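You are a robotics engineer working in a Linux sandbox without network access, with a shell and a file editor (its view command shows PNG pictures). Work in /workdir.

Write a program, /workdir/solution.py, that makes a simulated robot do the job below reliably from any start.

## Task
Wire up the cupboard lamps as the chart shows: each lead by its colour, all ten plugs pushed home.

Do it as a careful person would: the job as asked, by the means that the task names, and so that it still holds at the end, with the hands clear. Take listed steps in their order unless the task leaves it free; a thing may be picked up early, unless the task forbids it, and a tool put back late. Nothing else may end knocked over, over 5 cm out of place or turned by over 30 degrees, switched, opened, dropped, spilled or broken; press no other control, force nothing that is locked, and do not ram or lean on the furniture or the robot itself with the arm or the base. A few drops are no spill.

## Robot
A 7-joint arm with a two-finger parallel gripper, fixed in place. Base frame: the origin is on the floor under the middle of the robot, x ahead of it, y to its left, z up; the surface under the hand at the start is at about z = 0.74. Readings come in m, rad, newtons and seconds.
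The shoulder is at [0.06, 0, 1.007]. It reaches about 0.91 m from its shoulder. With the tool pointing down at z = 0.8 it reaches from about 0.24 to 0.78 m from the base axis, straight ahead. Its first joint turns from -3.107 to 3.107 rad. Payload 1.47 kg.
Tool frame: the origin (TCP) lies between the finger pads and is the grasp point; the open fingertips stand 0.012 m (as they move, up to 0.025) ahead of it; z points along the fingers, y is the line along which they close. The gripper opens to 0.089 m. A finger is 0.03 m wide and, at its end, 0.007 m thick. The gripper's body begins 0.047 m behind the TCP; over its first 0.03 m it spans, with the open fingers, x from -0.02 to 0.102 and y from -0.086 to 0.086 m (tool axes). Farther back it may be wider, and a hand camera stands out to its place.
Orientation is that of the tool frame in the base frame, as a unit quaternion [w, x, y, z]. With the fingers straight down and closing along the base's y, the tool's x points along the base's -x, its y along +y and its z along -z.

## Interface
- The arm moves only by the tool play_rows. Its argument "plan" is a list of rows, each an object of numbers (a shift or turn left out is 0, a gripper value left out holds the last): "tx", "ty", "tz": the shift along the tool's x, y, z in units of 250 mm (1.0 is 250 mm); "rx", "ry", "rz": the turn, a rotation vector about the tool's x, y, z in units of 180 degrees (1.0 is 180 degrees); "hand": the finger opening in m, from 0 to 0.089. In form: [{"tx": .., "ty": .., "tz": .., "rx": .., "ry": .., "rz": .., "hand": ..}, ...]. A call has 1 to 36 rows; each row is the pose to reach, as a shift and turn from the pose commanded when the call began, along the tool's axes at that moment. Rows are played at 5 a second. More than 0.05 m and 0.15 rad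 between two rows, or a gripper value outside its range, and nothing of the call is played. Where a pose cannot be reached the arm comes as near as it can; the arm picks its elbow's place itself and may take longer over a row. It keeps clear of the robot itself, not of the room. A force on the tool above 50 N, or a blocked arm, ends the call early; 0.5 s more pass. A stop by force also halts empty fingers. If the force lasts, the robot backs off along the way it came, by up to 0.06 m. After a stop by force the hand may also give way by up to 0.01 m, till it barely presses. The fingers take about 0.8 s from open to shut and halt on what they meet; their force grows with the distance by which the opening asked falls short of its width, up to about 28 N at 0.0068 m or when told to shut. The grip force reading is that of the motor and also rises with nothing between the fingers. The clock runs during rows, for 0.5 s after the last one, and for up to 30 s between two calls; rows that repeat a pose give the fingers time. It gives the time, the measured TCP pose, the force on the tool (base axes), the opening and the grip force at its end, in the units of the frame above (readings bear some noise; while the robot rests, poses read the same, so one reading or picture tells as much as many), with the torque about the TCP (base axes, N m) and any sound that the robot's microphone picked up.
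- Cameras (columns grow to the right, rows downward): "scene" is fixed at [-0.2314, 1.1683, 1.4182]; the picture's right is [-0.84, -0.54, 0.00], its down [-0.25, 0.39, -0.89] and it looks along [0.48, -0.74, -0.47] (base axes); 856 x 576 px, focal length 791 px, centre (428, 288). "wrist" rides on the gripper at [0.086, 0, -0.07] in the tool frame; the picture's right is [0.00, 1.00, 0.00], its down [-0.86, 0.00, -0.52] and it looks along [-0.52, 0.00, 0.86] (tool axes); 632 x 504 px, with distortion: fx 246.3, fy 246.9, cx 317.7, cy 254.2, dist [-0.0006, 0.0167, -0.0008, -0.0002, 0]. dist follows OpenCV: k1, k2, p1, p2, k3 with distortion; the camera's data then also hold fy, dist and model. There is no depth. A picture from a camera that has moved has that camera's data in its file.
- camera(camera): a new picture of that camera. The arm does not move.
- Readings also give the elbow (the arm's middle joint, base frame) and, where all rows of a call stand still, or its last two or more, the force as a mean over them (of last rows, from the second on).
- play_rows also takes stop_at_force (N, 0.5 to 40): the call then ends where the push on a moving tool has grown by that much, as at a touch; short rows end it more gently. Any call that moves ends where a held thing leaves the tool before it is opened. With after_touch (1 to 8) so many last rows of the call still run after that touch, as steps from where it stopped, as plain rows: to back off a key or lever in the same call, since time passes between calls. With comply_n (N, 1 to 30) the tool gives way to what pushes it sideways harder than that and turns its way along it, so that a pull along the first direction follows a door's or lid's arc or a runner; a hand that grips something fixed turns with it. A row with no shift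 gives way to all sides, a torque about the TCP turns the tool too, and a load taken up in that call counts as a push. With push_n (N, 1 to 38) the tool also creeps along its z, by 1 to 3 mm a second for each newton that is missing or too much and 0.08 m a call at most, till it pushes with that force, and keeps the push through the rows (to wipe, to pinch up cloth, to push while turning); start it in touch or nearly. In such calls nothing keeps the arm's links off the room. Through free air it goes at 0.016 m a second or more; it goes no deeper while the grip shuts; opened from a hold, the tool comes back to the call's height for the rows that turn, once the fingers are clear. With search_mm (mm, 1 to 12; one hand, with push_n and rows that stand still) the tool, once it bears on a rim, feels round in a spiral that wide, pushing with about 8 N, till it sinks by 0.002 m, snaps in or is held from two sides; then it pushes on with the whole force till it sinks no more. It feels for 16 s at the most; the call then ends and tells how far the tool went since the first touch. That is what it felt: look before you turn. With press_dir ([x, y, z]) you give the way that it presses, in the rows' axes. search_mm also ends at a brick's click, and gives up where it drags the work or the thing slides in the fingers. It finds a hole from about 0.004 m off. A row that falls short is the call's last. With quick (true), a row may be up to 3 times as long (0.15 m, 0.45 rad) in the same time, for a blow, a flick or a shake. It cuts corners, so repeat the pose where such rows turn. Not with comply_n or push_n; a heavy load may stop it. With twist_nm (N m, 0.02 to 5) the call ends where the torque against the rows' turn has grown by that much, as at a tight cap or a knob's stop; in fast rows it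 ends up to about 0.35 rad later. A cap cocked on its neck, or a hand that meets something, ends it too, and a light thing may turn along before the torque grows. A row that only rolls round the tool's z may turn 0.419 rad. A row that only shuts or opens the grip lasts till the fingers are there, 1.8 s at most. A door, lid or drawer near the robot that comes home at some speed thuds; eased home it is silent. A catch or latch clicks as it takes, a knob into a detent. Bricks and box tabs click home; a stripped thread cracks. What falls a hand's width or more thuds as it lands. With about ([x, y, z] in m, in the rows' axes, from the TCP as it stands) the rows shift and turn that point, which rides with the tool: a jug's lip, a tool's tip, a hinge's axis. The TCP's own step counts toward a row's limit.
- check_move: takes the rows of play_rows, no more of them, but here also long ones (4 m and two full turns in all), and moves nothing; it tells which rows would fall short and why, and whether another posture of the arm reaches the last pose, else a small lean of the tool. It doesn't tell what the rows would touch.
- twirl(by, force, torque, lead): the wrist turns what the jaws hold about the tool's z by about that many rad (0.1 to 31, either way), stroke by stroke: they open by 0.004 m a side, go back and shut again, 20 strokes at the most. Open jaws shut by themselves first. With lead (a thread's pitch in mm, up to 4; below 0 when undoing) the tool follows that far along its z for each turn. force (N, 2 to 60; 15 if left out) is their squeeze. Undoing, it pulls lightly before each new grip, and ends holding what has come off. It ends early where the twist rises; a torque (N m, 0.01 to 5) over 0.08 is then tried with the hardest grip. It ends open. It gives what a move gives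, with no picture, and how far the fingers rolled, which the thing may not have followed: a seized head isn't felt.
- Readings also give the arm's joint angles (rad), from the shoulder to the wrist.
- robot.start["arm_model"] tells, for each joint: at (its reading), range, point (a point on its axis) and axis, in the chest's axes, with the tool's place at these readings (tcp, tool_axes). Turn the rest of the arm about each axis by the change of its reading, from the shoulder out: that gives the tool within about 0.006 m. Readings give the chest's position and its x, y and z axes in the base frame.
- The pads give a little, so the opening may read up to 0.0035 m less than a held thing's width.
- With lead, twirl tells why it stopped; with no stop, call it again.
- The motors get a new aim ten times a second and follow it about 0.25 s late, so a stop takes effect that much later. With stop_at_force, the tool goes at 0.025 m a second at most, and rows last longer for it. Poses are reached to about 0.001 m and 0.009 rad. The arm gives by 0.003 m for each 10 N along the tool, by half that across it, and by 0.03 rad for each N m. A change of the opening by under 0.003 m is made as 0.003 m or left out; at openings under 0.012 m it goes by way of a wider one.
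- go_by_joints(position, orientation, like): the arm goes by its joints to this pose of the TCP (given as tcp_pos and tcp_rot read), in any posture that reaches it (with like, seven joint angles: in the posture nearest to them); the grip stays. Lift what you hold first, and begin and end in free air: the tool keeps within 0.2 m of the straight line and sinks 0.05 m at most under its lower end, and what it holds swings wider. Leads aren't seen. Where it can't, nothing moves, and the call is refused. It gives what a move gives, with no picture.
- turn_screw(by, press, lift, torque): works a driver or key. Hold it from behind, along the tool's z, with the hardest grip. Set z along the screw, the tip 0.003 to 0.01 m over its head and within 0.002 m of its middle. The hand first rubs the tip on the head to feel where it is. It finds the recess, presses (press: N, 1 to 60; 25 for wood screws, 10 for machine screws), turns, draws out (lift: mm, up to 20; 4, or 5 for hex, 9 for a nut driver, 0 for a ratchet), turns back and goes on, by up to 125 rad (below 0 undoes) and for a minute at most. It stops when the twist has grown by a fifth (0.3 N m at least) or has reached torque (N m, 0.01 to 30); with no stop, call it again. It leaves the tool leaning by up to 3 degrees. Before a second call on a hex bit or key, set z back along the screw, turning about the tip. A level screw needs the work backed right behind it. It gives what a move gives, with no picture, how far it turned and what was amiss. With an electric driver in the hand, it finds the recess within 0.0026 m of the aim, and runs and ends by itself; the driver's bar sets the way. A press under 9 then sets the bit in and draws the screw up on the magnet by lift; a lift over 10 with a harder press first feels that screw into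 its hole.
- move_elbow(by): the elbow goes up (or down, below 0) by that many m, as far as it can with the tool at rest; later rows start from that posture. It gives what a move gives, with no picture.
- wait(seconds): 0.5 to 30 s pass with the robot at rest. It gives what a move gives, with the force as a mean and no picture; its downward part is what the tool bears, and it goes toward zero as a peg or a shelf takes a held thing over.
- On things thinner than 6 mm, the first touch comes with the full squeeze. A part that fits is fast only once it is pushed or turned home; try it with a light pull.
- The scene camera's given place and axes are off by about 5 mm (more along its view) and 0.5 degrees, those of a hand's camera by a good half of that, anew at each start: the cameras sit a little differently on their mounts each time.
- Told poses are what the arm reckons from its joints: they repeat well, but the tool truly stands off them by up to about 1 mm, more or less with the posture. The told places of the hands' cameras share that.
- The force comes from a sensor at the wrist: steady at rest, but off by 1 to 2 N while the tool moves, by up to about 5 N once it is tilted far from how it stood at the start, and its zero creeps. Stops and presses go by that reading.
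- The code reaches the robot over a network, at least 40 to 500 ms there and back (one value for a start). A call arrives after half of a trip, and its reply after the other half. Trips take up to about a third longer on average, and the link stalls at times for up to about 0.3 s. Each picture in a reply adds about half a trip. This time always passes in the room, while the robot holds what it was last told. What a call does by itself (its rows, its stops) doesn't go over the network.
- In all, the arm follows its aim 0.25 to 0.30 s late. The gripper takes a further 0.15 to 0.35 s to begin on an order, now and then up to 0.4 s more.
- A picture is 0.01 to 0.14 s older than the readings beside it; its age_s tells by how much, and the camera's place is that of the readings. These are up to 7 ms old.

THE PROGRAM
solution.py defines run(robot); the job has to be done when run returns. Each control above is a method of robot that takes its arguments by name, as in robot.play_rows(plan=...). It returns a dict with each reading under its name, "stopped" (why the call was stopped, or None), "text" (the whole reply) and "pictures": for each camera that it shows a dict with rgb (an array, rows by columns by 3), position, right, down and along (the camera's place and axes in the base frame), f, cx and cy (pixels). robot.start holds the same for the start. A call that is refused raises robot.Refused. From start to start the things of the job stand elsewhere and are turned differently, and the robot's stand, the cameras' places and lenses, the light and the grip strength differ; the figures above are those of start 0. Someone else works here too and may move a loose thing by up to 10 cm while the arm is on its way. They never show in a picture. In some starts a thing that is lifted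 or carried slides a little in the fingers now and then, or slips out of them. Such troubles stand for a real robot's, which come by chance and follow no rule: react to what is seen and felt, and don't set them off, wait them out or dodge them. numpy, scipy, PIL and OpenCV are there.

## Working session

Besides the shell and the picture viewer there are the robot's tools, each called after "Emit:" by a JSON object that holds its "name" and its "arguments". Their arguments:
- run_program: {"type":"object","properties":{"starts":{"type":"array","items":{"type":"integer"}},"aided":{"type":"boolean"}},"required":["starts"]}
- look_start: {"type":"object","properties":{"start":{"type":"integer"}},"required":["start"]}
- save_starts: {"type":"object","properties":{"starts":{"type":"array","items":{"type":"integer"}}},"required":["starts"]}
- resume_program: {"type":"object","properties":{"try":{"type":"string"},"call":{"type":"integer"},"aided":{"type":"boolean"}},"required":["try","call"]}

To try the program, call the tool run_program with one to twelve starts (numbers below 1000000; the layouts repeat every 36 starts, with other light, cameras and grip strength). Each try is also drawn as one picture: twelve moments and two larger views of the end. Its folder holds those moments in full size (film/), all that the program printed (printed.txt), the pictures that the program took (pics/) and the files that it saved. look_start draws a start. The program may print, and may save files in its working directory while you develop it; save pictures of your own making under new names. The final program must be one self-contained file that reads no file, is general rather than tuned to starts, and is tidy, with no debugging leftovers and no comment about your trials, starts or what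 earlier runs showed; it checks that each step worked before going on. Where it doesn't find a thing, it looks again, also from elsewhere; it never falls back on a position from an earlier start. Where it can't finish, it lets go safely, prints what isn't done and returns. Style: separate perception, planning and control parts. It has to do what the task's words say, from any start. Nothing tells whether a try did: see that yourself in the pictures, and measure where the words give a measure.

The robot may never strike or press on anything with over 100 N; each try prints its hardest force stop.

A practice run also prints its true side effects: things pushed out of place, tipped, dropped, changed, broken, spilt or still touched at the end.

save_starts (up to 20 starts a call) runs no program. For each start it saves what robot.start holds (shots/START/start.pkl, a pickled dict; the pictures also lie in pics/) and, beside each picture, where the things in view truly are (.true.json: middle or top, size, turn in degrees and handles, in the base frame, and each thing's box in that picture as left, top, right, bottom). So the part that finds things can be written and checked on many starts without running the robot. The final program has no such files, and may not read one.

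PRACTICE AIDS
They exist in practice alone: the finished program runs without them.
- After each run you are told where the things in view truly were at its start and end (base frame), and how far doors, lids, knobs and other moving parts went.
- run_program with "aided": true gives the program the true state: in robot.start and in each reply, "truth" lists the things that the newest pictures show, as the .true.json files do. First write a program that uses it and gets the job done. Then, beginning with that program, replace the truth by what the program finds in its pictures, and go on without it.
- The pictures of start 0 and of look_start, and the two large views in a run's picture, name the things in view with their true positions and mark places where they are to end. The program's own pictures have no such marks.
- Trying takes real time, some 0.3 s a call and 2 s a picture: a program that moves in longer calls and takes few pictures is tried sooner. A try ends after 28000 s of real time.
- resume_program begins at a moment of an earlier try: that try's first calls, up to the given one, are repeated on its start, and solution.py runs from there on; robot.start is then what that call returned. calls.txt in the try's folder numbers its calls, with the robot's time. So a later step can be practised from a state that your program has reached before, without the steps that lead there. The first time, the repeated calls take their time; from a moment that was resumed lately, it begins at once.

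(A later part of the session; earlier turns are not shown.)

```bash
cd /workdir && ls src && cat src/80_hand.py src/90_job.py
```

```text
00_head.py
10_view.py
20_bench.py
30_plugs.py
40_plan.py
50_work.py
60_arm.py
70_survey.py
80_hand.py
90_job.py
# ======================================================================================
# Control: handling plugs
# ======================================================================================

class Mating:
    """Pushes a held plug into a socket or pulls it out, in small steps that keep it free of side loads.

    The arm bends sideways under a push, which would jam the barrel in its hole.
    """

    MOST_PUSH = 40.0  # N
    GIVE = np.array([0.0006, 0.00025, 0.00025])  # m for each newton, along and across the socket
    STRIDE = np.array([0.0015, 0.001, 0.001])
    ENGAGED = 0.0025  # a barrel that is this deep has passed the socket's mouth

    def __init__(self, arm, seat, held):
        self.arm, self.seat, self.held = arm, seat, held
        self.rest, self.snaps = arm.force, arm.snaps

    def depth(self):
        """How far the barrel's tip is beyond the socket's face."""
        return self.seat.into(self.arm.pose.out(self.held.p))[0] + PLUG_TIP - PLUG_FRONT

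    def load(self):
        """The force on the plug, in the socket's axes."""
        return (self.arm.force - self.rest) @ self.seat.R

    def steer(self, push):
        """One step towards pushing with this force, straight and square."""
        arm = self.arm
        shift = np.clip(self.GIVE * (self.load() + [push, 0, 0]), -self.STRIDE, self.STRIDE)
        tilt = turn_between(arm.pose.R, self.seat.R @ self.held.R.T)
        tip = self.held.out([PLUG_TIP, 0, 0])
        arm.nudge(arm.aim.offset(tip, 0.6 * tilt).offset(-tip).shifted(self.seat.R @ shift))
        if not arm.holding():
            raise Setback("the plug slipped out of the fingers at its socket")

    def enter(self):
        """Press lightly, so that the socket's mouth leads the barrel in; tells whether it did."""
        stalls = 0
        for _ in range(14):
            before = self.depth()
            self.steer(7.0)
            stalls = stalls + 1 if self.depth() < before + 0.0002 else 0
            if self.depth() > self.ENGAGED or stalls == 4:
                break
        return self.depth() > self.ENGAGED

    def push_home(self):
        """Push ever harder till the plug snaps in, then on to its stop; tells whether it snapped."""
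        for _ in range(32):
            if self.arm.snaps > self.snaps:
                firm = min(max(6.0 - self.load()[0], 18.0), self.MOST_PUSH + 2)
                for _ in range(4):
                    self.steer(firm)
                return True
            push, depth = -self.load()[0], self.depth()
            if push > self.MOST_PUSH or depth > 0.0135 or (push > 18 and depth < self.ENGAGED):
                break
            self.steer(self.MOST_PUSH + 3)
        return False

    def pull(self, most):
        """Pull with up to this force; tells whether the plug came out."""
        self.relax()
        for _ in range(36):
            self.steer(-most - 2)
            if self.depth() < -0.001:
                return True
            if self.load()[0] > most:
                break
        return False

    def relax(self):
        """Take the load off the plug."""
        if np.linalg.norm(self.load()) > 2.5:
            self.arm.move(self.arm.pose, speed=0.02, free=False)
        for _ in range(4):
            if np.linalg.norm(self.load()) > 2.5:
                self.steer(0.0)
        self.arm.aim = self.arm.pose


class Hand:
    """Takes, carries, inserts and lets go of one plug at a time."""

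    SNAG = 12.0  # N; more than this on the way means that the cord is caught
    SWAY = 0.016  # how far a tug on a pinched cord takes the chart from its place
    MOST_STROKES = 20  # to and fro with one grip

    def __init__(self, eyes):
        self.eyes, self.arm, self.bench = eyes, eyes.arm, eyes.bench
        self.held = None  # the held plug's frame in the tool frame
        self.trail = []  # the tool poses that it has come through since it was gripped

    def approach(self, plug, others, sockets):
        """Look at a lying plug from close by and from just above; returns its grasp."""
        arm, eyes = self.arm, self.eyes
        yaw = heading(plug.frame.R[:, 0])
        view = eyes.look(plug.frame.p + UP * 0.17, plug.frame.p, [yaw, yaw + 0.3, yaw - 0.3])
        views, taken = [view] if view else [], np.zeros((0, 3))
        for hovering in (False, True):
            if views:
                plug = self._recognise(views, plug)
                taken = TableMap(views[:1], plug.frame, (-0.04, 0.03), (-0.03, 0.03), -0.004).taken()
            grasp = plan_grasp(arm.kinematics, self.bench, plug.frame, taken, others, sockets)
            if grasp is None:
                raise Setback(f"there is no room to take the {plug.colour} plug")
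            if hovering:
                return grasp
            if not eyes.travel(grasp.hover()):
                raise Setback(f"the {plug.colour} plug is out of reach")
            views.append(eyes.snap())

    @staticmethod
    def _recognise(views, plug):
        found = identify_plug(views, plug.colour, plug.frame, trust=0.3)
        latest = agreement(views[-1:], found.colour, found.frame)
        if found.colour != plug.colour or found.match < 0.55 or latest < 0.45:
            raise Setback(f"the {plug.colour} plug is not where it was")
        return found

    def grip(self, grasp):
        """Come down round a plug from its hovering pose and close the fingers."""
        arm = self.arm
        arm.move(grasp.hover(), grasp.tool.offset((0, 0, -0.025)), speed=0.08)
        arm.move(grasp.tool, speed=0.015, stop_at_force=5, free=False)
        if np.linalg.norm(arm.pose.p - grasp.tool.p) > 0.004:
            raise Setback("the fingers met something above the plug")
        along, _, down = arm.pose.into(grasp.tool.out(grasp.held.p))
        self.held, self.trail = Frame(np.array([along, 0.0, down]), grasp.held.R), [arm.aim]
        arm.grip(0.0)
        if not arm.holding():
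            raise Setback("the fingers did not close on the plug")

    def grip_in_socket(self, grasp, seat):
        """Grip a plug that is in its socket, without straining it; returns its mating."""
        mating = Mating(self.arm, seat, grasp.held)
        self.grip(grasp)
        mating.relax()
        return mating

    def carry(self, *poses, careful=False):
        """Move the held plug through tool poses; a careful move stops if the cord catches."""
        for pose in poses:
            options = {"stop_at_force": self.SNAG} if careful else {"gently": True}
            arrived = self.arm.move(pose, speed=0.1, turn_rate=0.5, **options)
            if not self.arm.holding():
                raise Setback("the plug slipped out of the fingers")
            if not arrived:
                raise Snag("the lead could not be moved on")
            self.trail.append(pose)

    def carry_past_chart(self, watch, *poses):
        """Carry in short steps, and stop if the chart comes along; tells whether it stayed."""
        for pose in poses:
            count = int(np.linalg.norm(pose.p - self.arm.aim.p) / self.SWAY) + 1
            for step in self.arm.kinematics.blend(self.arm.aim, pose, np.arange(1, count + 1) / count):
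                self.carry(step, careful=True)
                seen = watch()
                if seen is not None and np.linalg.norm(seen) > self.SWAY / 2:
                    return False
        return True

    def lift(self):
        self.carry(self.arm.aim.offset((0, 0, -HOVER)), careful=True)

    def grip_cord(self, grasp):
        """Come down astride a cord till a finger is on the table, and close the fingers."""
        arm = self.arm
        if not self.eyes.travel(grasp.hover()):
            raise Setback("the pinched cord is out of reach")
        arm.move(grasp.tool.offset((0, 0, -0.02)), speed=0.08)
        arm.move(grasp.tool, speed=0.015, stop_at_force=3, free=False)
        if np.linalg.norm(arm.pose.p - grasp.tool.p) > 0.005:
            raise Setback("the fingers met something above the cord")
        arm.move(grasp.tool, hand=0.0, free=False)
        arm.grip(0.0)
        self.held = grasp.held
        arm.move(grasp.tool.offset((0, 0, -0.015)), speed=0.025)
        if not arm.holding_cord():
            raise Setback("the fingers did not close on the cord")

    def draw_cord(self, pose):
        if not self.arm.move(pose, speed=0.025, stop_at_force=self.SNAG):
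            raise Setback("the pinched cord could not be moved")

    def rock(self, rocking):
        """Tug a pinched cord both ways till the chart stays behind; tells whether the chart came along at all."""
        watch = self.eyes.watch_chart()
        self.grip_cord(rocking.grasp)
        shifts = [self.bench.chart_at_first.into(self.bench.chart.p)[0]]
        slack_steps = Counter()
        for tug in rocking.tugs * self.MOST_STROKES:
            goal = max(self.SWAY, tug.way * shifts[-1] + self.SWAY / 2)
            for step in range(slack_steps[tug.way], len(tug.poses)):
                self.draw_cord(tug.poses[step])
                seen = watch()
                if seen is None or abs(shifts[0] + seen[0]) > 3 * self.SWAY:
                    raise Setback("the chart is hidden or is being dragged away")
                shifts.append(shifts[0] + seen[0])
                if tug.way * shifts[-1] > goal:
                    slack_steps[tug.way] = max(step - 2, 0)
                    break
            else:
                break
        self.draw_cord(tug.rest)
        self.let_go()
        return np.ptp(shifts) > self.SWAY / 3

    def insert(self, seat):
        """Bring the plug into its socket; tells whether it is "home", "stuck" on the way in, or still "out"."""
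        mouth = before_seat(seat, self.held, 0.0125, 0.0)
        self.carry(before_seat(seat, self.held, height=0.0), careful=True)
        self.arm.move(mouth, speed=0.01, stop_at_force=6)
        mating = Mating(self.arm, seat, self.held)
        for searching in (False, True):
            if searching:
                self.arm.move(mouth, speed=0.01, stop_at_force=6)
                self.arm.feel_for_hole(seat.R[:, 0])
            if (searching or mating.enter()) and mating.push_home():
                mating.relax()
                return "home"
            if not mating.pull(6.0):
                mating.relax()
                return "stuck"
        self.back_off(seat)
        return "out"

    def back_off(self, seat):
        self.arm.move(before_seat(seat, self.held, STANDOFF + 0.006, 0.0), speed=0.025, stop_at_force=self.SNAG)

    def let_go(self):
        """Open the fingers and draw them back."""
        self.arm.grip(OPENING)
        self.arm.move(self.arm.aim.offset((0, 0, -HOVER)), speed=0.08)
        self.held, self.trail = None, []

    def put_down(self, tool):
        """Lower the held plug to this tool pose, or till it bears on something, and let go."""
        self.arm.move(raised(tool, self.arm.aim.p[2]), speed=0.1, stop_at_force=self.SNAG)
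        self.arm.move(tool.shifted(UP * 0.0005), speed=0.025, stop_at_force=4, free=False)
        self.let_go()

    def free_itself(self):
        """After a setback: take a held plug back the way it came, and leave the hand open and clear."""
        if self.held is not None and self.arm.holding():
            for pose in self.trail[:0:-1]:
                if not self.arm.move(pose, speed=0.1, turn_rate=0.5, stop_at_force=self.SNAG):
                    break
            self.put_down(self.trail[0])
        elif self.held is not None or self.arm.aim.p[2] < TABLE_Z + 0.07:
            self.let_go()


# ======================================================================================
# Control: the job
# ======================================================================================

class Job:
    """Looks over the bench, does the next thing that is needed, and so on till all is wired."""

    MOST_STEPS, MOST_KNOCKS, MOST_ROCKINGS = 32, 3, 4
    PATIENCE = 4  # setbacks with one lead before the others get their turn
    PROUD = 0.003  # a plug that stands out farther than this is surely not home

    def __init__(self, robot):
        self.arm = Arm(robot)
        self.eyes = Eyes(self.arm)
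        self.hand = Hand(self.eyes)
        self.bench, self.kinematics = self.eyes.bench, self.arm.kinematics
        self.wiring = {}
        self.home = set()  # the sockets whose plugs have been pushed home
        self.front = None  # the latest map of the table in front of the rail
        self.at_work = []  # the leads that the present step is about
        self.setbacks = Counter()  # for each lead
        self.in_a_row = 0  # setbacks since the last step that worked
        self.misses = []  # the plugs, as they lay, that could not be taken to a socket
        self.rockings = Counter()  # for each lead, how often its cord was found pinched by the chart
        self.unpinched = set()  # the leads that pass under the chart's foot but do not drag it

    def run(self):
        try:
            self.eyes.survey()
            self.wiring = self.eyes.read_chart()
            self.work()
        except Setback as setback:
            print(f"Stopping: {setback}.")
        self.eyes.withdraw()
        undone = [socket for socket in SOCKETS if socket not in self.home]
        print(f"Not done: no plug is home in {', '.join(undone)}." if undone else "All ten plugs are home.")

    def work(self):
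        for _ in range(self.MOST_STEPS):
            try:
                if not self.step():
                    return
                self.in_a_row = 0
            except Setback as setback:
                print(f"Setback with {', '.join(self.at_work)}: {setback}.")
                self.setbacks.update(self.at_work)
                self.in_a_row += 1
                if isinstance(setback, Snag):  # the pull may have eased the lead's other plug
                    self.home.difference_update(self.wiring[self.at_work[0]])
                self.hand.free_itself()
            if self.arm.knocks >= self.MOST_KNOCKS:
                raise Setback("the arm keeps meeting something that it does not see")

    def leads_to_do(self):
        """The leads that are neither done nor stuck for good; one that keeps giving trouble waits for the others."""
        rounds = {colour: self.setbacks[colour] // self.PATIENCE for colour in COLOURS
                  if not self.home.issuperset(self.wiring[colour]) and self.rockings[colour] <= self.MOST_ROCKINGS}
        return [colour for colour in rounds if rounds[colour] == min(rounds.values())]

    def step(self):
        """Look, and do the next thing; tells whether there was anything to do."""
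        shift = (0.0, 0.06, -0.06)[self.in_a_row % 3]
        self.at_work = self.leads_to_do()
        self.front = self.eyes.map_front(shift)
        gaps = self.check_sockets()
        self.at_work = self.leads_to_do()
        if not self.at_work:
            return False
        plugged = self.bench.plugged
        begun = sorted((socket for socket in plugged if plugged[socket] in self.at_work), key=self.home.__contains__)
        if begun and begun[0] not in self.home:
            self.at_work = [plugged[begun[0]]]
            mend = self.unplug if self.in_a_row % 4 == 3 else self.press_home
            mend(begun[0], gaps[begun[0]])
            return True
        loose = Counter(COLOURS * 2) - Counter(plugged.values())
        plugs = find_plugs(self.front, loose)
        chooser, plug = self.choose(plugs, self.front, most_misses=2)
        if plug is None and len(begun) < len(self.at_work):
            back = self.eyes.map_back(shift)
            behind = find_plugs(back, loose - Counter(plug.colour for plug in plugs))
            plugs += behind
            if self.free_pinched_cord(back, plugs, {plug.colour for plug in behind}):
                return True
            chooser, plug = self.choose(plugs, back, most_misses=np.inf)
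        if plug is not None:
            self.plug_in(chooser, plug)
        elif begun and self.in_a_row:
            self.at_work = [plugged[begun[0]]]
            self.unplug(begun[0], gaps[begun[0]])
        else:
            raise Setback("no plug that can be taken is in sight")
        return True

    def check_sockets(self):
        """See that the plugs are still in their sockets; returns how far each stands out."""
        gaps = {socket: socket_gap(self.front.views, self.bench, socket) for socket in self.bench.plugged}
        for socket, gap in gaps.items():
            if gap is None or gap > self.PROUD or socket not in self.home:
                gap = gaps[socket] = self.eyes.inspect_socket(socket)
            if gap is None:
                del self.bench.plugged[socket]
            if gap is None or gap > self.PROUD:
                self.home.discard(socket)
        return gaps

    def times_missed(self, plug):
        return sum(miss.colour == plug.colour and np.linalg.norm(miss.frame.p - plug.frame.p) < 0.02 for miss in self.misses)

    def choose(self, plugs, table_map, most_misses):
        """The plug to take next (or None) with the chooser that picked it."""
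        candidates = [plug for plug in plugs if plug.colour in self.at_work and self.times_missed(plug) <= most_misses]
        chooser = Chooser(self.kinematics, self.bench, self.wiring, self.front, plugs)
        return chooser, chooser.choose(candidates, table_map.taken(), self.times_missed)

    def free_pinched_cord(self, table_map, plugs, colours):
        """If the chart pinches a cord of one of these colours, work that cord loose; tells whether there was one."""
        for colour in sorted(colours.intersection(self.at_work) - self.unpinched):
            pinch = find_pinch(table_map.views, self.bench.chart, colour, plugs)
            if pinch is not None:
                self.at_work = [colour]
                self.rockings[colour] += 1
                if self.rockings[colour] > self.MOST_ROCKINGS:
                    raise Setback("the cord does not come free of the chart")
                rocking = plan_rocking(self.kinematics, self.bench, pinch)
                if rocking is None:
                    raise Setback("the pinched cord is out of reach")
                if not self.hand.rock(rocking):
                    self.unpinched.add(colour)
                return True
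        return False

    def plug_in(self, chooser, plug):
        """Take a loose plug to its socket and insert it; one that won't go in is put down, to be taken afresh."""
        hand = self.hand
        self.at_work = [plug.colour]
        self.misses.append(plug)
        watch = self.eyes.watch_chart() if self.rockings[plug.colour] else None
        hand.grip(hand.approach(plug, chooser.plugs, chooser.free_sockets(plug.colour)))
        hand.lift()
        route = chooser.route(plug, self.arm.aim, hand.held)
        if route is None:
            raise Setback("there is no way to the socket with this grip")
        if watch is None:
            hand.carry(*route.wary, careful=True)
        elif not hand.carry_past_chart(watch, *route.wary):
            self.rockings[plug.colour] += 1
            self.unpinched.discard(plug.colour)
            raise Setback("the chart still holds the cord")
        hand.carry(*route.free)
        self.misses.pop()
        self.bench.plugged[route.socket] = plug.colour
        outcome = hand.insert(route.seat)
        if outcome == "out":
            self.park(route.socket)
            raise Setback(f"the plug did not find the hole of {route.socket}")
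        hand.let_go()
        if outcome == "stuck":
            raise Setback(f"the plug did not go all the way into {route.socket}")
        self.home.add(route.socket)

    def park(self, socket):
        """Lay the held plug down near the socket that it has come out of."""
        taken = self.front.taken(but=self.bench.plugged.pop(socket))
        self.hand.put_down(plan_parking(self.kinematics, self.bench, socket, self.hand.held, taken))

    def regrip(self, socket, gap):
        """Grip the plug that is in a socket."""
        plan = plan_regrip(self.kinematics, self.bench, socket, gap)
        if plan is None or not self.eyes.travel(plan[0].hover()):
            raise Setback(f"the plug in {socket} is out of reach")
        return self.hand.grip_in_socket(*plan)

    def press_home(self, socket, gap):
        """Push home a plug that is part way in."""
        mating = self.regrip(socket, gap)
        snapped = mating.push_home()
        firm = -mating.load()[0] > 25
        mating.relax()
        self.hand.let_go()
        if not snapped:
            gap = self.eyes.inspect_socket(socket)
            if not firm or gap is None or gap > 0.002:
                raise Setback(f"the plug in {socket} did not go home")
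        self.home.add(socket)

    def unplug(self, socket, gap):
        """Take a plug out again, so that its lead can be laid afresh."""
        mating = self.regrip(socket, gap)
        self.home.discard(socket)
        self.misses = [miss for miss in self.misses if miss.colour != self.bench.plugged[socket]]
        came_out = mating.pull(Mating.MOST_PUSH)
        mating.relax()
        if not came_out:
            self.hand.let_go()
            raise Setback(f"the plug in {socket} did not come out")
        self.hand.back_off(mating.seat)
        self.park(socket)


def run(robot):
    Job(robot).run()
```

```bash
cd /workdir && awk 'length>128' solution.py | wc -l; python3 -m pyflakes solution.py 2>&1 | head; python3 - <<'E'
import ast,re
src=open('solution.py').read()
t=ast.parse(src)
names=set()
for n in ast.walk(t):
    if isinstance(n,(ast.FunctionDef,ast.ClassDef)): names.add(n.name)
    if isinstance(n,ast.Assign):
        for tg in n.targets:
            for m in ast.walk(tg):
                if isinstance(m,ast.Name): names.add(m.id)
                if isinstance(m,ast.Attribute): names.add(m.attr)
    if isinstance(n,(ast.Import,ast.ImportFrom)):
        for a in n.names: names.add(a.asname or a.name)
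for nm in sorted(names):
    if len(re.findall(r'\b'+re.escape(nm)+r'\b',src))<2: print('unused',nm)
E
grep -n -i -E "trial|start [0-9]|earlier run|debug|layout|truth|open\(" solution.py; cp solution.py dev/bak/solution_final2.py; cp -r src dev/bak/src_final2; python3 -c "
import secrets
print([secrets.randbelow(1000000) for _ in range(12)])"
```

```text
0
python3.13: No module named pyflakes
unused __matmul__
[367529, 640955, 62037, 175107, 580862, 287533, 257769, 989848, 307275, 574655, 222753, 665051]
```

```bash
cd /workdir && cat src/50_work.py src/70_survey.py
```

```text
# ======================================================================================
# Planning: grasps, the order of work and where loose ends are laid
# ======================================================================================

STANDOFF = 0.016  # how far from home a plug waits in front of its socket
CARRY = 0.04  # how far above the sockets it is carried
HOVER = 0.055  # how far the hand stands back from a grasp
BEND = 0.035  # radius with which a cord droops
FOREARM = 0.15  # how far the forearm bulges from the line through the elbow and the wrist
LEANS = [(0, 0), (0.18, 0), (0.32, 0), (0, 0.13), (0, -0.13), (0.2, 0.15), (0.2, -0.15), (0, 0.24), (0, -0.24),
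         (-0.2, 0), (0.32, 0.24), (0.32, -0.24), (-0.2, 0.24), (-0.2, -0.24), (0.5, 0), (-0.4, 0)]  # pitch, roll


@dataclass
class Grasp:
    tool: Frame  # where the jaws close
    held: Frame  # the plug in the tool's frame
    cost: float  # of its lean

    def hover(self):
        return self.tool.offset((0, 0, -HOVER))


@dataclass
class Landing:
    socket: str  # for the lead's first plug
    frame: Frame  # where its second plug is laid
    cost: float


@dataclass
class Route:
    """How a held plug gets to its socket: tool poses on which its cord may catch, and those that follow."""
    socket: str
    seat: Frame
    wary: list
    free: list


@dataclass
class Tug:
    poses: list  # in which a pinched cord is drawn ever farther
    way: float  # 1 if that drags the chart to its right, -1 to its left
    rest: Frame  # where the cord is laid down, if this tug is the last


@dataclass
class Rocking:
    """How a pinched cord is worked loose."""
    grasp: Grasp
    tugs: tuple


def fingertips():
    """The corners of the fingertips, open and shut on a plug."""
    return np.array([(x, side * (opening / 2 + out), fingertip_z(opening)) for x in (-0.015, 0.015)
                     for side in (-1, 1) for opening in (OPENING, 2 * PLUG_HALF) for out in (0, 0.007)])


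def grasp_pose(frame, pitch, roll, floor):
    """The tool pose and the held plug's frame, with the fingers `floor` above the plug's underside.

    The fingers stay behind the plug's front, so that it can go all the way home.
    """
    yaw = heading(frame.R[:, 0])
    plug = Frame(frame.p, turn([0, 0, yaw]) @ turn([roll, 0, 0]))
    axes = tool_axes(yaw, roll, pitch)
    behind = 0.006 + 0.03 * max(0.0, -pitch)
    tool = Frame(plug.out([-behind, 0, 0]) - axes[:, 2] * fingertip_z(OPENING), axes)
    lowest = tool.out(fingertips())[:, 2].min()
    tool = tool.shifted(plug.R[:, 2] * (frame.p[2] - PLUG_HALF + floor - lowest) / np.cos(roll))
    return tool, tool.inverse() @ plug


def clutter(frame, taken):
    """The area (cm²) that other things take where the fingers come down beside a plug."""
    along, across, _ = frame.into(taken).T
    return (between(along, -0.023, 0.011) & between(np.abs(across), 0.0095, 0.0195)).sum() * (100 * TableMap.STEP) ** 2


def before_seat(seat, held, back=STANDOFF, height=CARRY):
    """The tool pose with the held plug this far in front of and above its seat."""
    return seat.offset((-back, 0, 0)).shifted(UP * height) @ held.inverse()


def plan_insertion(kinematics, bench, socket, held):
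    """The plug's frame when home, rolled as far as the arm's reach needs; None if it is out of reach."""
    for roll in (0, 0.12, -0.12, 0.24, -0.24, 0.36, -0.36, 0.5, -0.5):
        seat = bench.seat(socket).offset(rotvec=(roll, 0, 0))
        if all(kinematics.solve(pose) is not None for pose in (before_seat(seat, held, -0.004, 0.0), before_seat(seat, held))):
            return seat
    return None


def plan_grasp(kinematics, bench, frame, taken, others, sockets):
    """The most upright grasp of a lying plug that has room and that reaches one of the sockets, or None.

    The fingers stop above any cord that lies beside the plug, unless their lean would leave them too little of it.
    """
    floor = 0.0045 if clutter(frame, taken) > 0.12 else 0.0
    boxes = [plug_box(other.frame) for other in others if np.linalg.norm(other.frame.p - frame.p) > 0.008]
    for pitch, roll in LEANS:
        tool, held = grasp_pose(frame, pitch, roll, max(floor - 0.006 * abs(pitch) - 0.012 * abs(roll), 0.001))
        grasp = Grasp(tool, held, 3 * abs(pitch) + 10 * abs(roll))
        way = [tool, tool.offset((0, 0, -0.025)), grasp.hover()]
        if (clearance(way, bench.boxes()) > 0.002 and clearance(way, boxes) > 0.0005
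                and all(kinematics.solve(pose) is not None for pose in way[::2])
                and any(plan_insertion(kinematics, bench, socket, held) for socket in sockets)):
            return grasp
    return None


def plan_regrip(kinematics, bench, socket, gap):
    """The grasp of a plug that stands out of its socket by the gap, and that plug's frame when home; or None."""
    for pitch in (0.0, 0.18, 0.32):
        _, held = grasp_pose(bench.seat(socket), pitch, 0.0, 0.001)
        seat = plan_insertion(kinematics, bench, socket, held)
        if seat is not None:
            return Grasp(seat.offset((-gap, 0, 0)) @ held.inverse(), held, pitch), seat
    return None


def loop_distance(bench, colour, sockets, point):
    """How far a point lies from the curve in which a lead will hang between its sockets."""
    a, b = sorted(SOCKETS[socket] for socket in sockets)
    cord, span = LEAD_LENGTH[colour] + 2 * PLUG_TAIL, b - a
    sag = 0.5 * np.sqrt(max(cord ** 2 - span ** 2, 0.0))
    angles = np.linspace(0, np.pi, 40)
    curve = np.c_[a + span * (1 - np.cos(angles)) / 2, -0.038 - 0.7 * sag * np.sin(angles)]
    return np.linalg.norm(bench.rail.into(point)[:2] - curve, axis=1).min()


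def room_around(frame, taken):
    """How far the nearest other thing is from a plug lying here."""
    return plug_box(frame).distance(np.c_[taken[:, :2], np.full(len(taken), frame.p[2])]).min(initial=1.0)


def plan_landings(kinematics, bench, colour, sockets, taken, others):
    """The best places for a lead's second plug to wait in, while its first is in a socket.

    They have room, and the wrist can turn the plug from there to its socket the short way round.
    """
    options = []
    for (first, second), angle in product((sockets, sockets[::-1]), np.radians(np.arange(3, 62, 3))):
        side = np.sign(SOCKETS[second] - SOCKETS[first])

        def lying(root, slack, straightening):
            way, axis = (np.array([side * np.cos(a), -np.sin(a), 0]) for a in (angle, angle - straightening))
            place = np.array([SOCKETS[first], -root, PLUG_HALF]) + way * (LEAD_LENGTH[colour] - slack)
            return bench.rail.offset(place, (0, 0, heading(axis)))

        laid, settled = lying(0.05, 0.04, 0.0), lying(0.072, 0.066, 0.2)  # the cord's bend at the socket shifts it
        rooms = np.array([room_around(settled, taken), -bench.rail.into(laid.p)[1] - 0.05,
                          bench.table_margin(settled.p) - 0.02])
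        if rooms[1:].min() > 0.01:
            crowd = sum(np.exp(-plug_box(settled).distance(other.frame.p) / 0.025) for other in others)
            roll = heading(bench.rail.R[:, 1]) - side * (np.pi / 2 + angle) - kinematics.bearing(laid.p)
            cost = np.exp(-rooms / 0.022).sum() + 3 * crowd + ramp(abs(roll), 2.8, 3.1)
            options.append((cost, first, second, laid, settled))
    landings = []
    for cost, first, second, laid, settled in sorted(options, key=lambda option: option[0]):
        if sum(landing.socket == first for landing in landings) < 4:
            grasp = plan_grasp(kinematics, bench, settled, taken[:0], [], [second])
            if grasp is not None and grasp.cost < 1.5:
                landings.append(Landing(first, laid, cost + 0.3 * grasp.cost))
    return sorted(landings, key=lambda landing: landing.cost)


def hanging(colour, spot, yaw, pitch):
    """The frame of a held plug when the tip of the lead's other plug hangs at the spot."""
    back = -PLUG_TAIL * np.cos(pitch) + BEND * (1 - np.sin(pitch))
    drop = LEAD_LENGTH[colour] - PLUG_TAIL * np.sin(pitch) + BEND * (np.cos(pitch) + pitch - np.pi / 2)
    level = Frame(spot, turn([0, 0, yaw]))
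    return level.offset((back, 0, drop), (0, -pitch, 0))


def passable(kinematics, bench, *way):
    """Whether the hand can go through these poses, clear of what stands on the bench."""
    poses = [pose for a, b in zip(way, way[1:]) for pose in kinematics.blend(a, b, np.linspace(1, 0.2, 5))]
    return all(kinematics.solve(pose) is not None for pose in poses) and clearance(poses, bench.boxes()) > 0.008


def forearm_has_room(kinematics, bench, *way):
    """Whether the elbow and the wrist, which swing wide on a long way, keep the forearm off the walls."""
    places = kinematics.follow([pose for a, b in zip(way, way[1:]) for pose in kinematics.blend(a, b, np.linspace(0, 1, 15))])
    return min(wall.distance(places).min() for wall in bench.walls()) > FOREARM


def plan_rocking(kinematics, bench, pinch):
    """How to walk a pinched cord along the chart's foot and out at its corner; or None.

    A steady pull only drags the chart. So the cord is taken close by, and tugged by turns up and beyond the corner
    and low and away from it.
    """
    chart, half, side, along = bench.chart, CHART_WIDTH / 2, np.sign(pinch.along), abs(pinch.along)
    tips = Frame(np.array([0, 0, fingertip_z(OPENING)]), FINGERS_DOWN)

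    def leaning(frame, lean):
        """The tool pose with the fingertips at this frame, leaning away from the robot."""
        return Frame(frame.p, turn(-lean * turn(UP * kinematics.bearing(frame.p))[:, 1]) @ frame.R) @ tips.inverse()

    def stroke(origin, lines):
        """Tool poses along the first of these lines of places that the hand can follow, coming from the origin."""
        for line, lean in product(lines, (0.0, 0.15, 0.3, 0.45, 0.6)):
            poses = [leaning(chart.offset((side * x, y, z), UP * np.pi * (side < 0)), lean) for x, y, z in line]
            if passable(kinematics, bench, origin, poses[0], poses[-1], origin):
                return poses
        return None

    ranges = [np.arange(0.0, most, 0.011) for most in (0.24, 0.2, 0.16, 0.12)]
    for aside, lean, spot in product((0.0, 0.006), (0.0, 0.12, 0.24), pinch.cord):
        grasp = Grasp(leaning(spot.shifted(UP * 0.009 * lean - chart.R[:, 1] * aside), lean), tips, lean)
        if kinematics.solve(grasp.tool) is None or clearance([grasp.tool], bench.boxes()) < 0.0:
            continue
        length = np.linalg.norm(spot.p - chart.out([pinch.along, 0, 0]))
        high = stroke(grasp.hover(), [[(along + 0.6 * length + step, -0.005, 0.8 * length - 0.01) for step in steps]
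                                      for steps in ranges])
        low = high and stroke(high[0], [[(along - length - step, -0.033, 0.02) for step in steps] for steps in ranges[1:]])
        beyond = low and stroke(high[-1], [[(half + 0.05, y, 0.012)] for y in (-0.03, -0.015, 0.0)])
        before = beyond and stroke(low[-1], [[(along - 0.9 * length, y, 0.012)] for y in (-0.055, -0.045, -0.033)])
        if before:
            return Rocking(grasp, (Tug(high, side, beyond[0]), Tug(low, -side, before[0])))
    return None


def plan_lay(kinematics, bench, colour, start, held, tail, landings):
    """The route that lifts a lead clear, moves it over a landing and lays it out towards its socket; or None.

    `tail` is where its other plug lies, if that is known.
    """
    free = partial(passable, kinematics, bench)
    behind_rail = tail is None or max(bench.rail.into(start.p)[1], bench.rail.into(tail)[1]) > 0
    if tail is None:
        tail = (start @ held).out([-LEAD_LENGTH[colour] / 2, 0, 0])
    along, depth, _ = bench.rail.into((2 * start.p + tail) / 3)
    if bench.rail.into(start.p)[1] > 0:
        origin = bench.rail.out([along, RAIL_DEPTH[1] + 0.04, 0.1])
    else:
        origin = bench.rail.out([along, np.clip(depth, bench.top[0][1] + 0.09, -0.08), 0.1 if behind_rail else 0.04])
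    inward = unit((kinematics.shoulder - start.p) * [1, 1, 0])
    rises = [start.shifted(UP * up + inward * near) for near, up in product((0.0, 0.03), (0.05, 0.12))]
    rises += [Frame(rises[-1].p, tool_axes(kinematics.bearing(start.p), 0, 0.7))]
    rises = [rise for rise in rises if free(start, rise)]
    for landing in landings:
        seat = plan_insertion(kinematics, bench, landing.socket, held)
        spot = landing.frame.out([PLUG_TIP, 0, 0])
        stages = [origin, np.r_[spot[:2], origin[2]], spot]
        yaws = (heading(-landing.frame.R[:, 0]), heading(bench.rail.R[:, 1]), kinematics.bearing(spot), None)
        for pitch, yaw in product((0, 0.5, 0.9, 1.3), yaws if seat else ()):
            hangs = [hanging(colour, stage, kinematics.bearing(stage) if yaw is None else yaw, pitch) @ held.inverse()
                     for stage in stages]
            if kinematics.solve(hangs[0]) is not None and free(*hangs, before_seat(seat, held)):
                rise = next((rise for rise in rises if free(rise, hangs[0])), None)
                if rise is not None and forearm_has_room(kinematics, bench, start, rise, *hangs, before_seat(seat, held)):
                    return Route(landing.socket, seat, [rise, hangs[0]], [*hangs[1:], before_seat(seat, held)])
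    return None


def plan_carry(kinematics, bench, socket, start, held):
    """The route of a lead's second plug to its socket, or None."""
    seat = plan_insertion(kinematics, bench, socket, held)
    if seat is None:
        return None
    goal = before_seat(seat, held)
    return Route(socket, seat, [raised(start, goal.p[2]), goal], [])


def plan_parking(kinematics, bench, socket, held, taken):
    """The tool pose at which a held plug lies on the table near a socket, with as much room as may be."""
    options = []
    for shift, depth in product(np.arange(-0.06, 0.061, 0.015), np.arange(0.055, 0.13, 0.015)):
        frame = bench.rail.offset((SOCKETS[socket] + shift, -depth, PLUG_HALF), (0, 0, np.pi / 2))
        tool = frame @ held.inverse()
        awkward = clearance([tool], bench.boxes()) < 0.004 or kinematics.solve(tool) is None
        cost = np.exp(-room_around(frame, taken) / 0.015) + 3 * np.hypot(shift, depth - 0.07) + 10 * awkward
        options.append((cost, tool))
    return min(options, key=lambda option: option[0])[1]


class Chooser:
    """Picks the plug to take next, from those in sight, and plans its route."""

    def __init__(self, kinematics, bench, wiring, front, plugs):
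        self.kinematics, self.bench, self.wiring, self.front, self.plugs = kinematics, bench, wiring, front, plugs
        self.planned = {}  # colour: landings

    def free_sockets(self, colour):
        return [socket for socket in self.wiring[colour] if socket not in self.bench.plugged]

    def landings(self, colour):
        if colour not in self.planned:
            others, taken = [plug for plug in self.plugs if plug.colour != colour], self.front.taken(but=colour)
            self.planned[colour] = plan_landings(self.kinematics, self.bench, colour, self.wiring[colour], taken, others)
        return self.planned[colour]

    def route(self, plug, start, held):
        """The route of this plug, lifted to the tool pose `start`; or None."""
        sockets = self.free_sockets(plug.colour)
        if len(sockets) == 1:
            return plan_carry(self.kinematics, self.bench, sockets[0], start, held)
        tail = next((other.frame.p for other in self.plugs if other.colour == plug.colour and other is not plug), None)
        return plan_lay(self.kinematics, self.bench, plug.colour, start, held, tail, self.landings(plug.colour))

    def covers(self, colour, plug):
        """Whether a plug of another lead lies under the curve in which this lead hangs when it is done."""
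        return plug.colour != colour and loop_distance(self.bench, colour, self.wiring[colour], plug.frame.p) < 0.025

    def choose(self, candidates, taken, misses):
        """Begun leads come first, then short ones that have room to be laid and that will cover no plug that is needed.

        Of a lead's two plugs, the one that lies more open and that allows the more upright grasp is taken.
        """
        grasps = [(plug, plan_grasp(self.kinematics, self.bench, plug.frame, taken, self.plugs, self.free_sockets(plug.colour)))
                  for plug in candidates]
        grasps = [(plug, grasp) for plug, grasp in grasps if grasp is not None]
        done = [colour for colour in COLOURS if not self.free_sockets(colour)]

        def easiest(colour, after):
            """The cost of the best grasp of a lead once another is done."""
            costs = [grasp.cost for plug, grasp in grasps if plug.colour == colour and not self.covers(after, plug)]
            return min(costs, default=6)

        ranked = []
        for plug, grasp in grasps:
            colour = plug.colour
            cost = (grasp.cost - easiest(colour, colour) + 2 * min(clutter(plug.frame, taken), 1.5) + 3 * misses(plug)
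                    + 10 * max(0.72 - plug.match, 0.0) + 8 * any(self.covers(lead, plug) for lead in done))
            if len(self.free_sockets(colour)) == 2:
                if not self.landings(colour):
                    continue
                cost += (20 * LEAD_LENGTH[colour] + 2 * self.landings(colour)[0].cost
                         + 2 * sum(self.covers(colour, other) for other in self.plugs)
                         + sum(easiest(lead, colour) - easiest(lead, lead) for lead in COLOURS))
            ranked.append((cost, plug, grasp))
        for _, plug, grasp in sorted(ranked, key=lambda option: option[0]):
            if self.route(plug, grasp.hover(), grasp.held) is not None:
                return plug
        return None
# ======================================================================================
# Control: looking
# ======================================================================================

class Eyes:
    """Takes wrist pictures from chosen places, and surveys the bench."""

    def __init__(self, arm):
        self.arm, self.bench = arm, Bench()
        self.mount = np.zeros(6)
        self.told_mounts = []

    def snap(self):
        """A view from where the hand is."""
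        picture = self.arm.picture("wrist")
        told = View(picture, self.arm.pose, self.arm.width, self.bench, self.mount).told
        self.told_mounts.append(self.arm.pose.inverse() @ told)
        in_hand = Frame(np.mean([m.p for m in self.told_mounts], axis=0),
                        Rotation.from_matrix([m.R for m in self.told_mounts]).mean().as_matrix())
        return View(picture, told @ in_hand.inverse(), self.arm.width, self.bench, self.mount)

    def travel(self, pose):
        """Take the empty hand to a pose; tells whether it got there."""
        arm = self.arm
        joints = arm.kinematics.solve(pose)
        if joints is None:
            return False
        change = np.abs(joints - arm.joints)
        if arm.elbow_strayed() or change[0] > 0.3 or change[6] > 1.0:
            self._swing_near(pose)
        if np.linalg.norm(arm.aim.p - pose.p) < 0.001 and np.linalg.norm(turn_between(arm.aim.R, pose.R)) < 0.01:
            return True
        return arm.move(*plan_travel(arm.kinematics, self.bench, arm.aim, pose), hand=OPENING)

    def _swing_near(self, pose):
        """Go by the joints to the pose or above it, if need be by way of a pose near the robot."""
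        arm, kinematics = self.arm, self.arm.kinematics

        def drawn_in(pose):
            bearing = kinematics.bearing(pose.p)
            place = kinematics.shoulder + [0.36 * np.cos(bearing), 0.36 * np.sin(bearing), -0.03]
            return Frame(place, tool_axes(kinematics.coordinates(pose)[3]))

        def swing(*goals):
            return any(swing_is_free(kinematics, self.bench, arm.joints, goal) and arm.swing_to(goal) for goal in goals)

        above = [raised(pose, TABLE_Z + height) for height in (0.125, 0.18)]
        if arm.aim.p[2] < TABLE_Z + 0.12:
            arm.move(raised(arm.aim, TABLE_Z + 0.125))
        if not swing(*above):
            if not swing(drawn_in(pose), drawn_in(arm.aim)):
                arm.move(*plan_travel(kinematics, self.bench, arm.aim, drawn_in(arm.aim)))
            swing(*above, drawn_in(pose))

    def look(self, eye, target, yaws=None):
        """A view of the target from about the eye's place, or None."""
        if yaws is None:
            yaws = [self.arm.kinematics.coordinates(self.arm.aim)[3], self.facing()]
        pose = plan_view(self.arm.kinematics, self.bench.boxes(), eye, target, yaws)
        return self.snap() if pose is not None and self.travel(pose) else None

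    def look_along(self, stations, yaws=None):
        """Views for (eye, target) pairs in the rail frame, beginning at the nearer end."""
        pairs = [self.bench.rail.out(pair) for pair in stations]
        if np.linalg.norm(pairs[-1][0] - self.arm.aim.p) < np.linalg.norm(pairs[0][0] - self.arm.aim.p):
            pairs.reverse()
        return [view for view in (self.look(eye, target, yaws) for eye, target in pairs) if view is not None]

    def facing(self):
        """The yaw that points into the sockets."""
        return heading(self.bench.rail.R[:, 1])

    def survey(self):
        """Find the rail and its sockets, the table's edges and the chart."""
        views = []
        for ahead in (0.47, 0.56, 0.38):
            views += self._look_from_above(ahead)
            self.bench.rail = None
            self.bench.rail = find_rail([view.renewed(self.mount) for view in views])
            if self.bench.rail is not None and self._measure_sockets():
                break
        else:
            raise Setback("the rail and its sockets were not found")
        views = [view.renewed(self.mount) for view in views]
        self.bench.top = find_table(views, self.bench)
        self.bench.place_chart(find_chart(views, self.bench))

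    def locate_chart(self):
        for depth in (0.06, 0.0):
            views = self.look_along([((x, depth, 0.4), (x, 0.28, 0)) for x in (0.08, 0.32, 0.56)], [self.facing()])
            chart = find_chart(views, self.bench) if views else None
            if chart is not None:
                self.bench.place_chart(chart)
                return
        raise Setback("the chart was not found")

    def read_chart(self):
        """The wiring that the chart shows."""
        for attempt, eye in enumerate([(0, 0.2, 0.3), (0, 0.3, 0.25), (0.06, 0.16, 0.33), (-0.06, 0.24, 0.26)] * 2):
            if self.bench.chart is None or attempt in (2, 4):
                self.locate_chart()
            sheet = self.bench.chart_sheet()
            view = self.look(sheet.out(eye), sheet.out([0, 0.16, 0]), [self.facing()])
            wiring = view and read_chart(view, sheet)
            if wiring:
                return wiring
        raise Setback("the chart could not be read")

    def watch_chart(self):
        """Take the hand out of the fixed camera's way; returns a function that tells how the chart has moved since."""
        def print_now():
            view = View(self.arm.picture("scene"), self.arm.pose, self.arm.width, self.bench, np.zeros(6))
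            return chart_print(view, self.bench.chart_sheet())

        self.travel(self.arm.kinematics.tool)
        at_rest = print_now()
        return lambda: chart_shift(at_rest, print_now())

    def _look_from_above(self, ahead):
        poses = [Frame(np.array([ahead, side, TABLE_Z + 0.33]), tool_axes(0, 0, CAMERA_TILT)) for side in (0.45, 0.17, -0.11)]
        poses = [pose for pose in poses if self.arm.kinematics.solve(pose) is not None]
        if self.arm.aim.p[1] < 0.17:
            poses.reverse()
        self.arm.move(raised(self.arm.aim, TABLE_Z + 0.33), hand=OPENING)
        return [self.snap() for pose in poses if self.travel(pose)]

    def _measure_sockets(self):
        """Look at the sockets with the hand turned three ways, which also shows how the camera sits."""
        views = []
        for depth, height in ((-0.10, 0.16), (-0.12, 0.19)):
            for yaw, shift in ((1.9, -0.03), (-1.9, 0.03)):
                stations = [((x + shift, depth, height), (x, 0, SOCKET_HEIGHT)) for x in (0.07, 0.28, 0.54)]
                views += self.look_along(stations, [self.facing() + yaw, self.facing() + 0.75 * yaw])
            self.bench.rail, self.mount, sound = fit_sockets(views, self.bench.rail, self.mount)
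            if sound:
                return True
        return False

    def inspect_socket(self, socket):
        """How far the plug in a socket stands out from home, seen from close by; None if it isn't there."""
        seat = self.bench.seat(socket)
        for eye in ((-0.015, 0, 0.16), (-0.03, 0.04, 0.17)):
            view = self.look(seat.out(eye), seat.p, [self.facing()])
            gap = view and socket_gap([view], self.bench, socket)
            if gap is not None:
                return gap
        return None

    def withdraw(self):
        """Leave the open hand well above the bench."""
        self.arm.move(raised(self.arm.aim, TABLE_Z + 0.2), speed=0.025, hand=OPENING, stop_at_force=10)

    def map_front(self, shift=0.0):
        """A map of the table between the rail and the robot."""
        stations = [((x + shift, -0.04, 0.29), (x + shift, -0.11, 0)) for x in (-0.06, 0.17, 0.4, 0.63)]
        (left, front), (right, _) = self.bench.top
        return self._map(self.look_along(stations, [self.facing()]), (left, right), (front, 0.1))

    def map_back(self, shift=0.0):
        """A map of the table behind the rail."""
        self.locate_chart()
        stations = [((x + shift, 0.15, 0.3), (x + shift, 0.25, 0)) for x in (-0.02, 0.2, 0.42, 0.64)]
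        (left, _), (right, back) = self.bench.top
        return self._map(self.look_along(stations, [self.facing()]), (left, right), (0.0, back))

    def _map(self, views, x_span, y_span):
        if not views:
            raise Setback("no viewpoint could be reached")
        return TableMap(views, self.bench.rail, x_span, y_span, PLUG_HALF)
```

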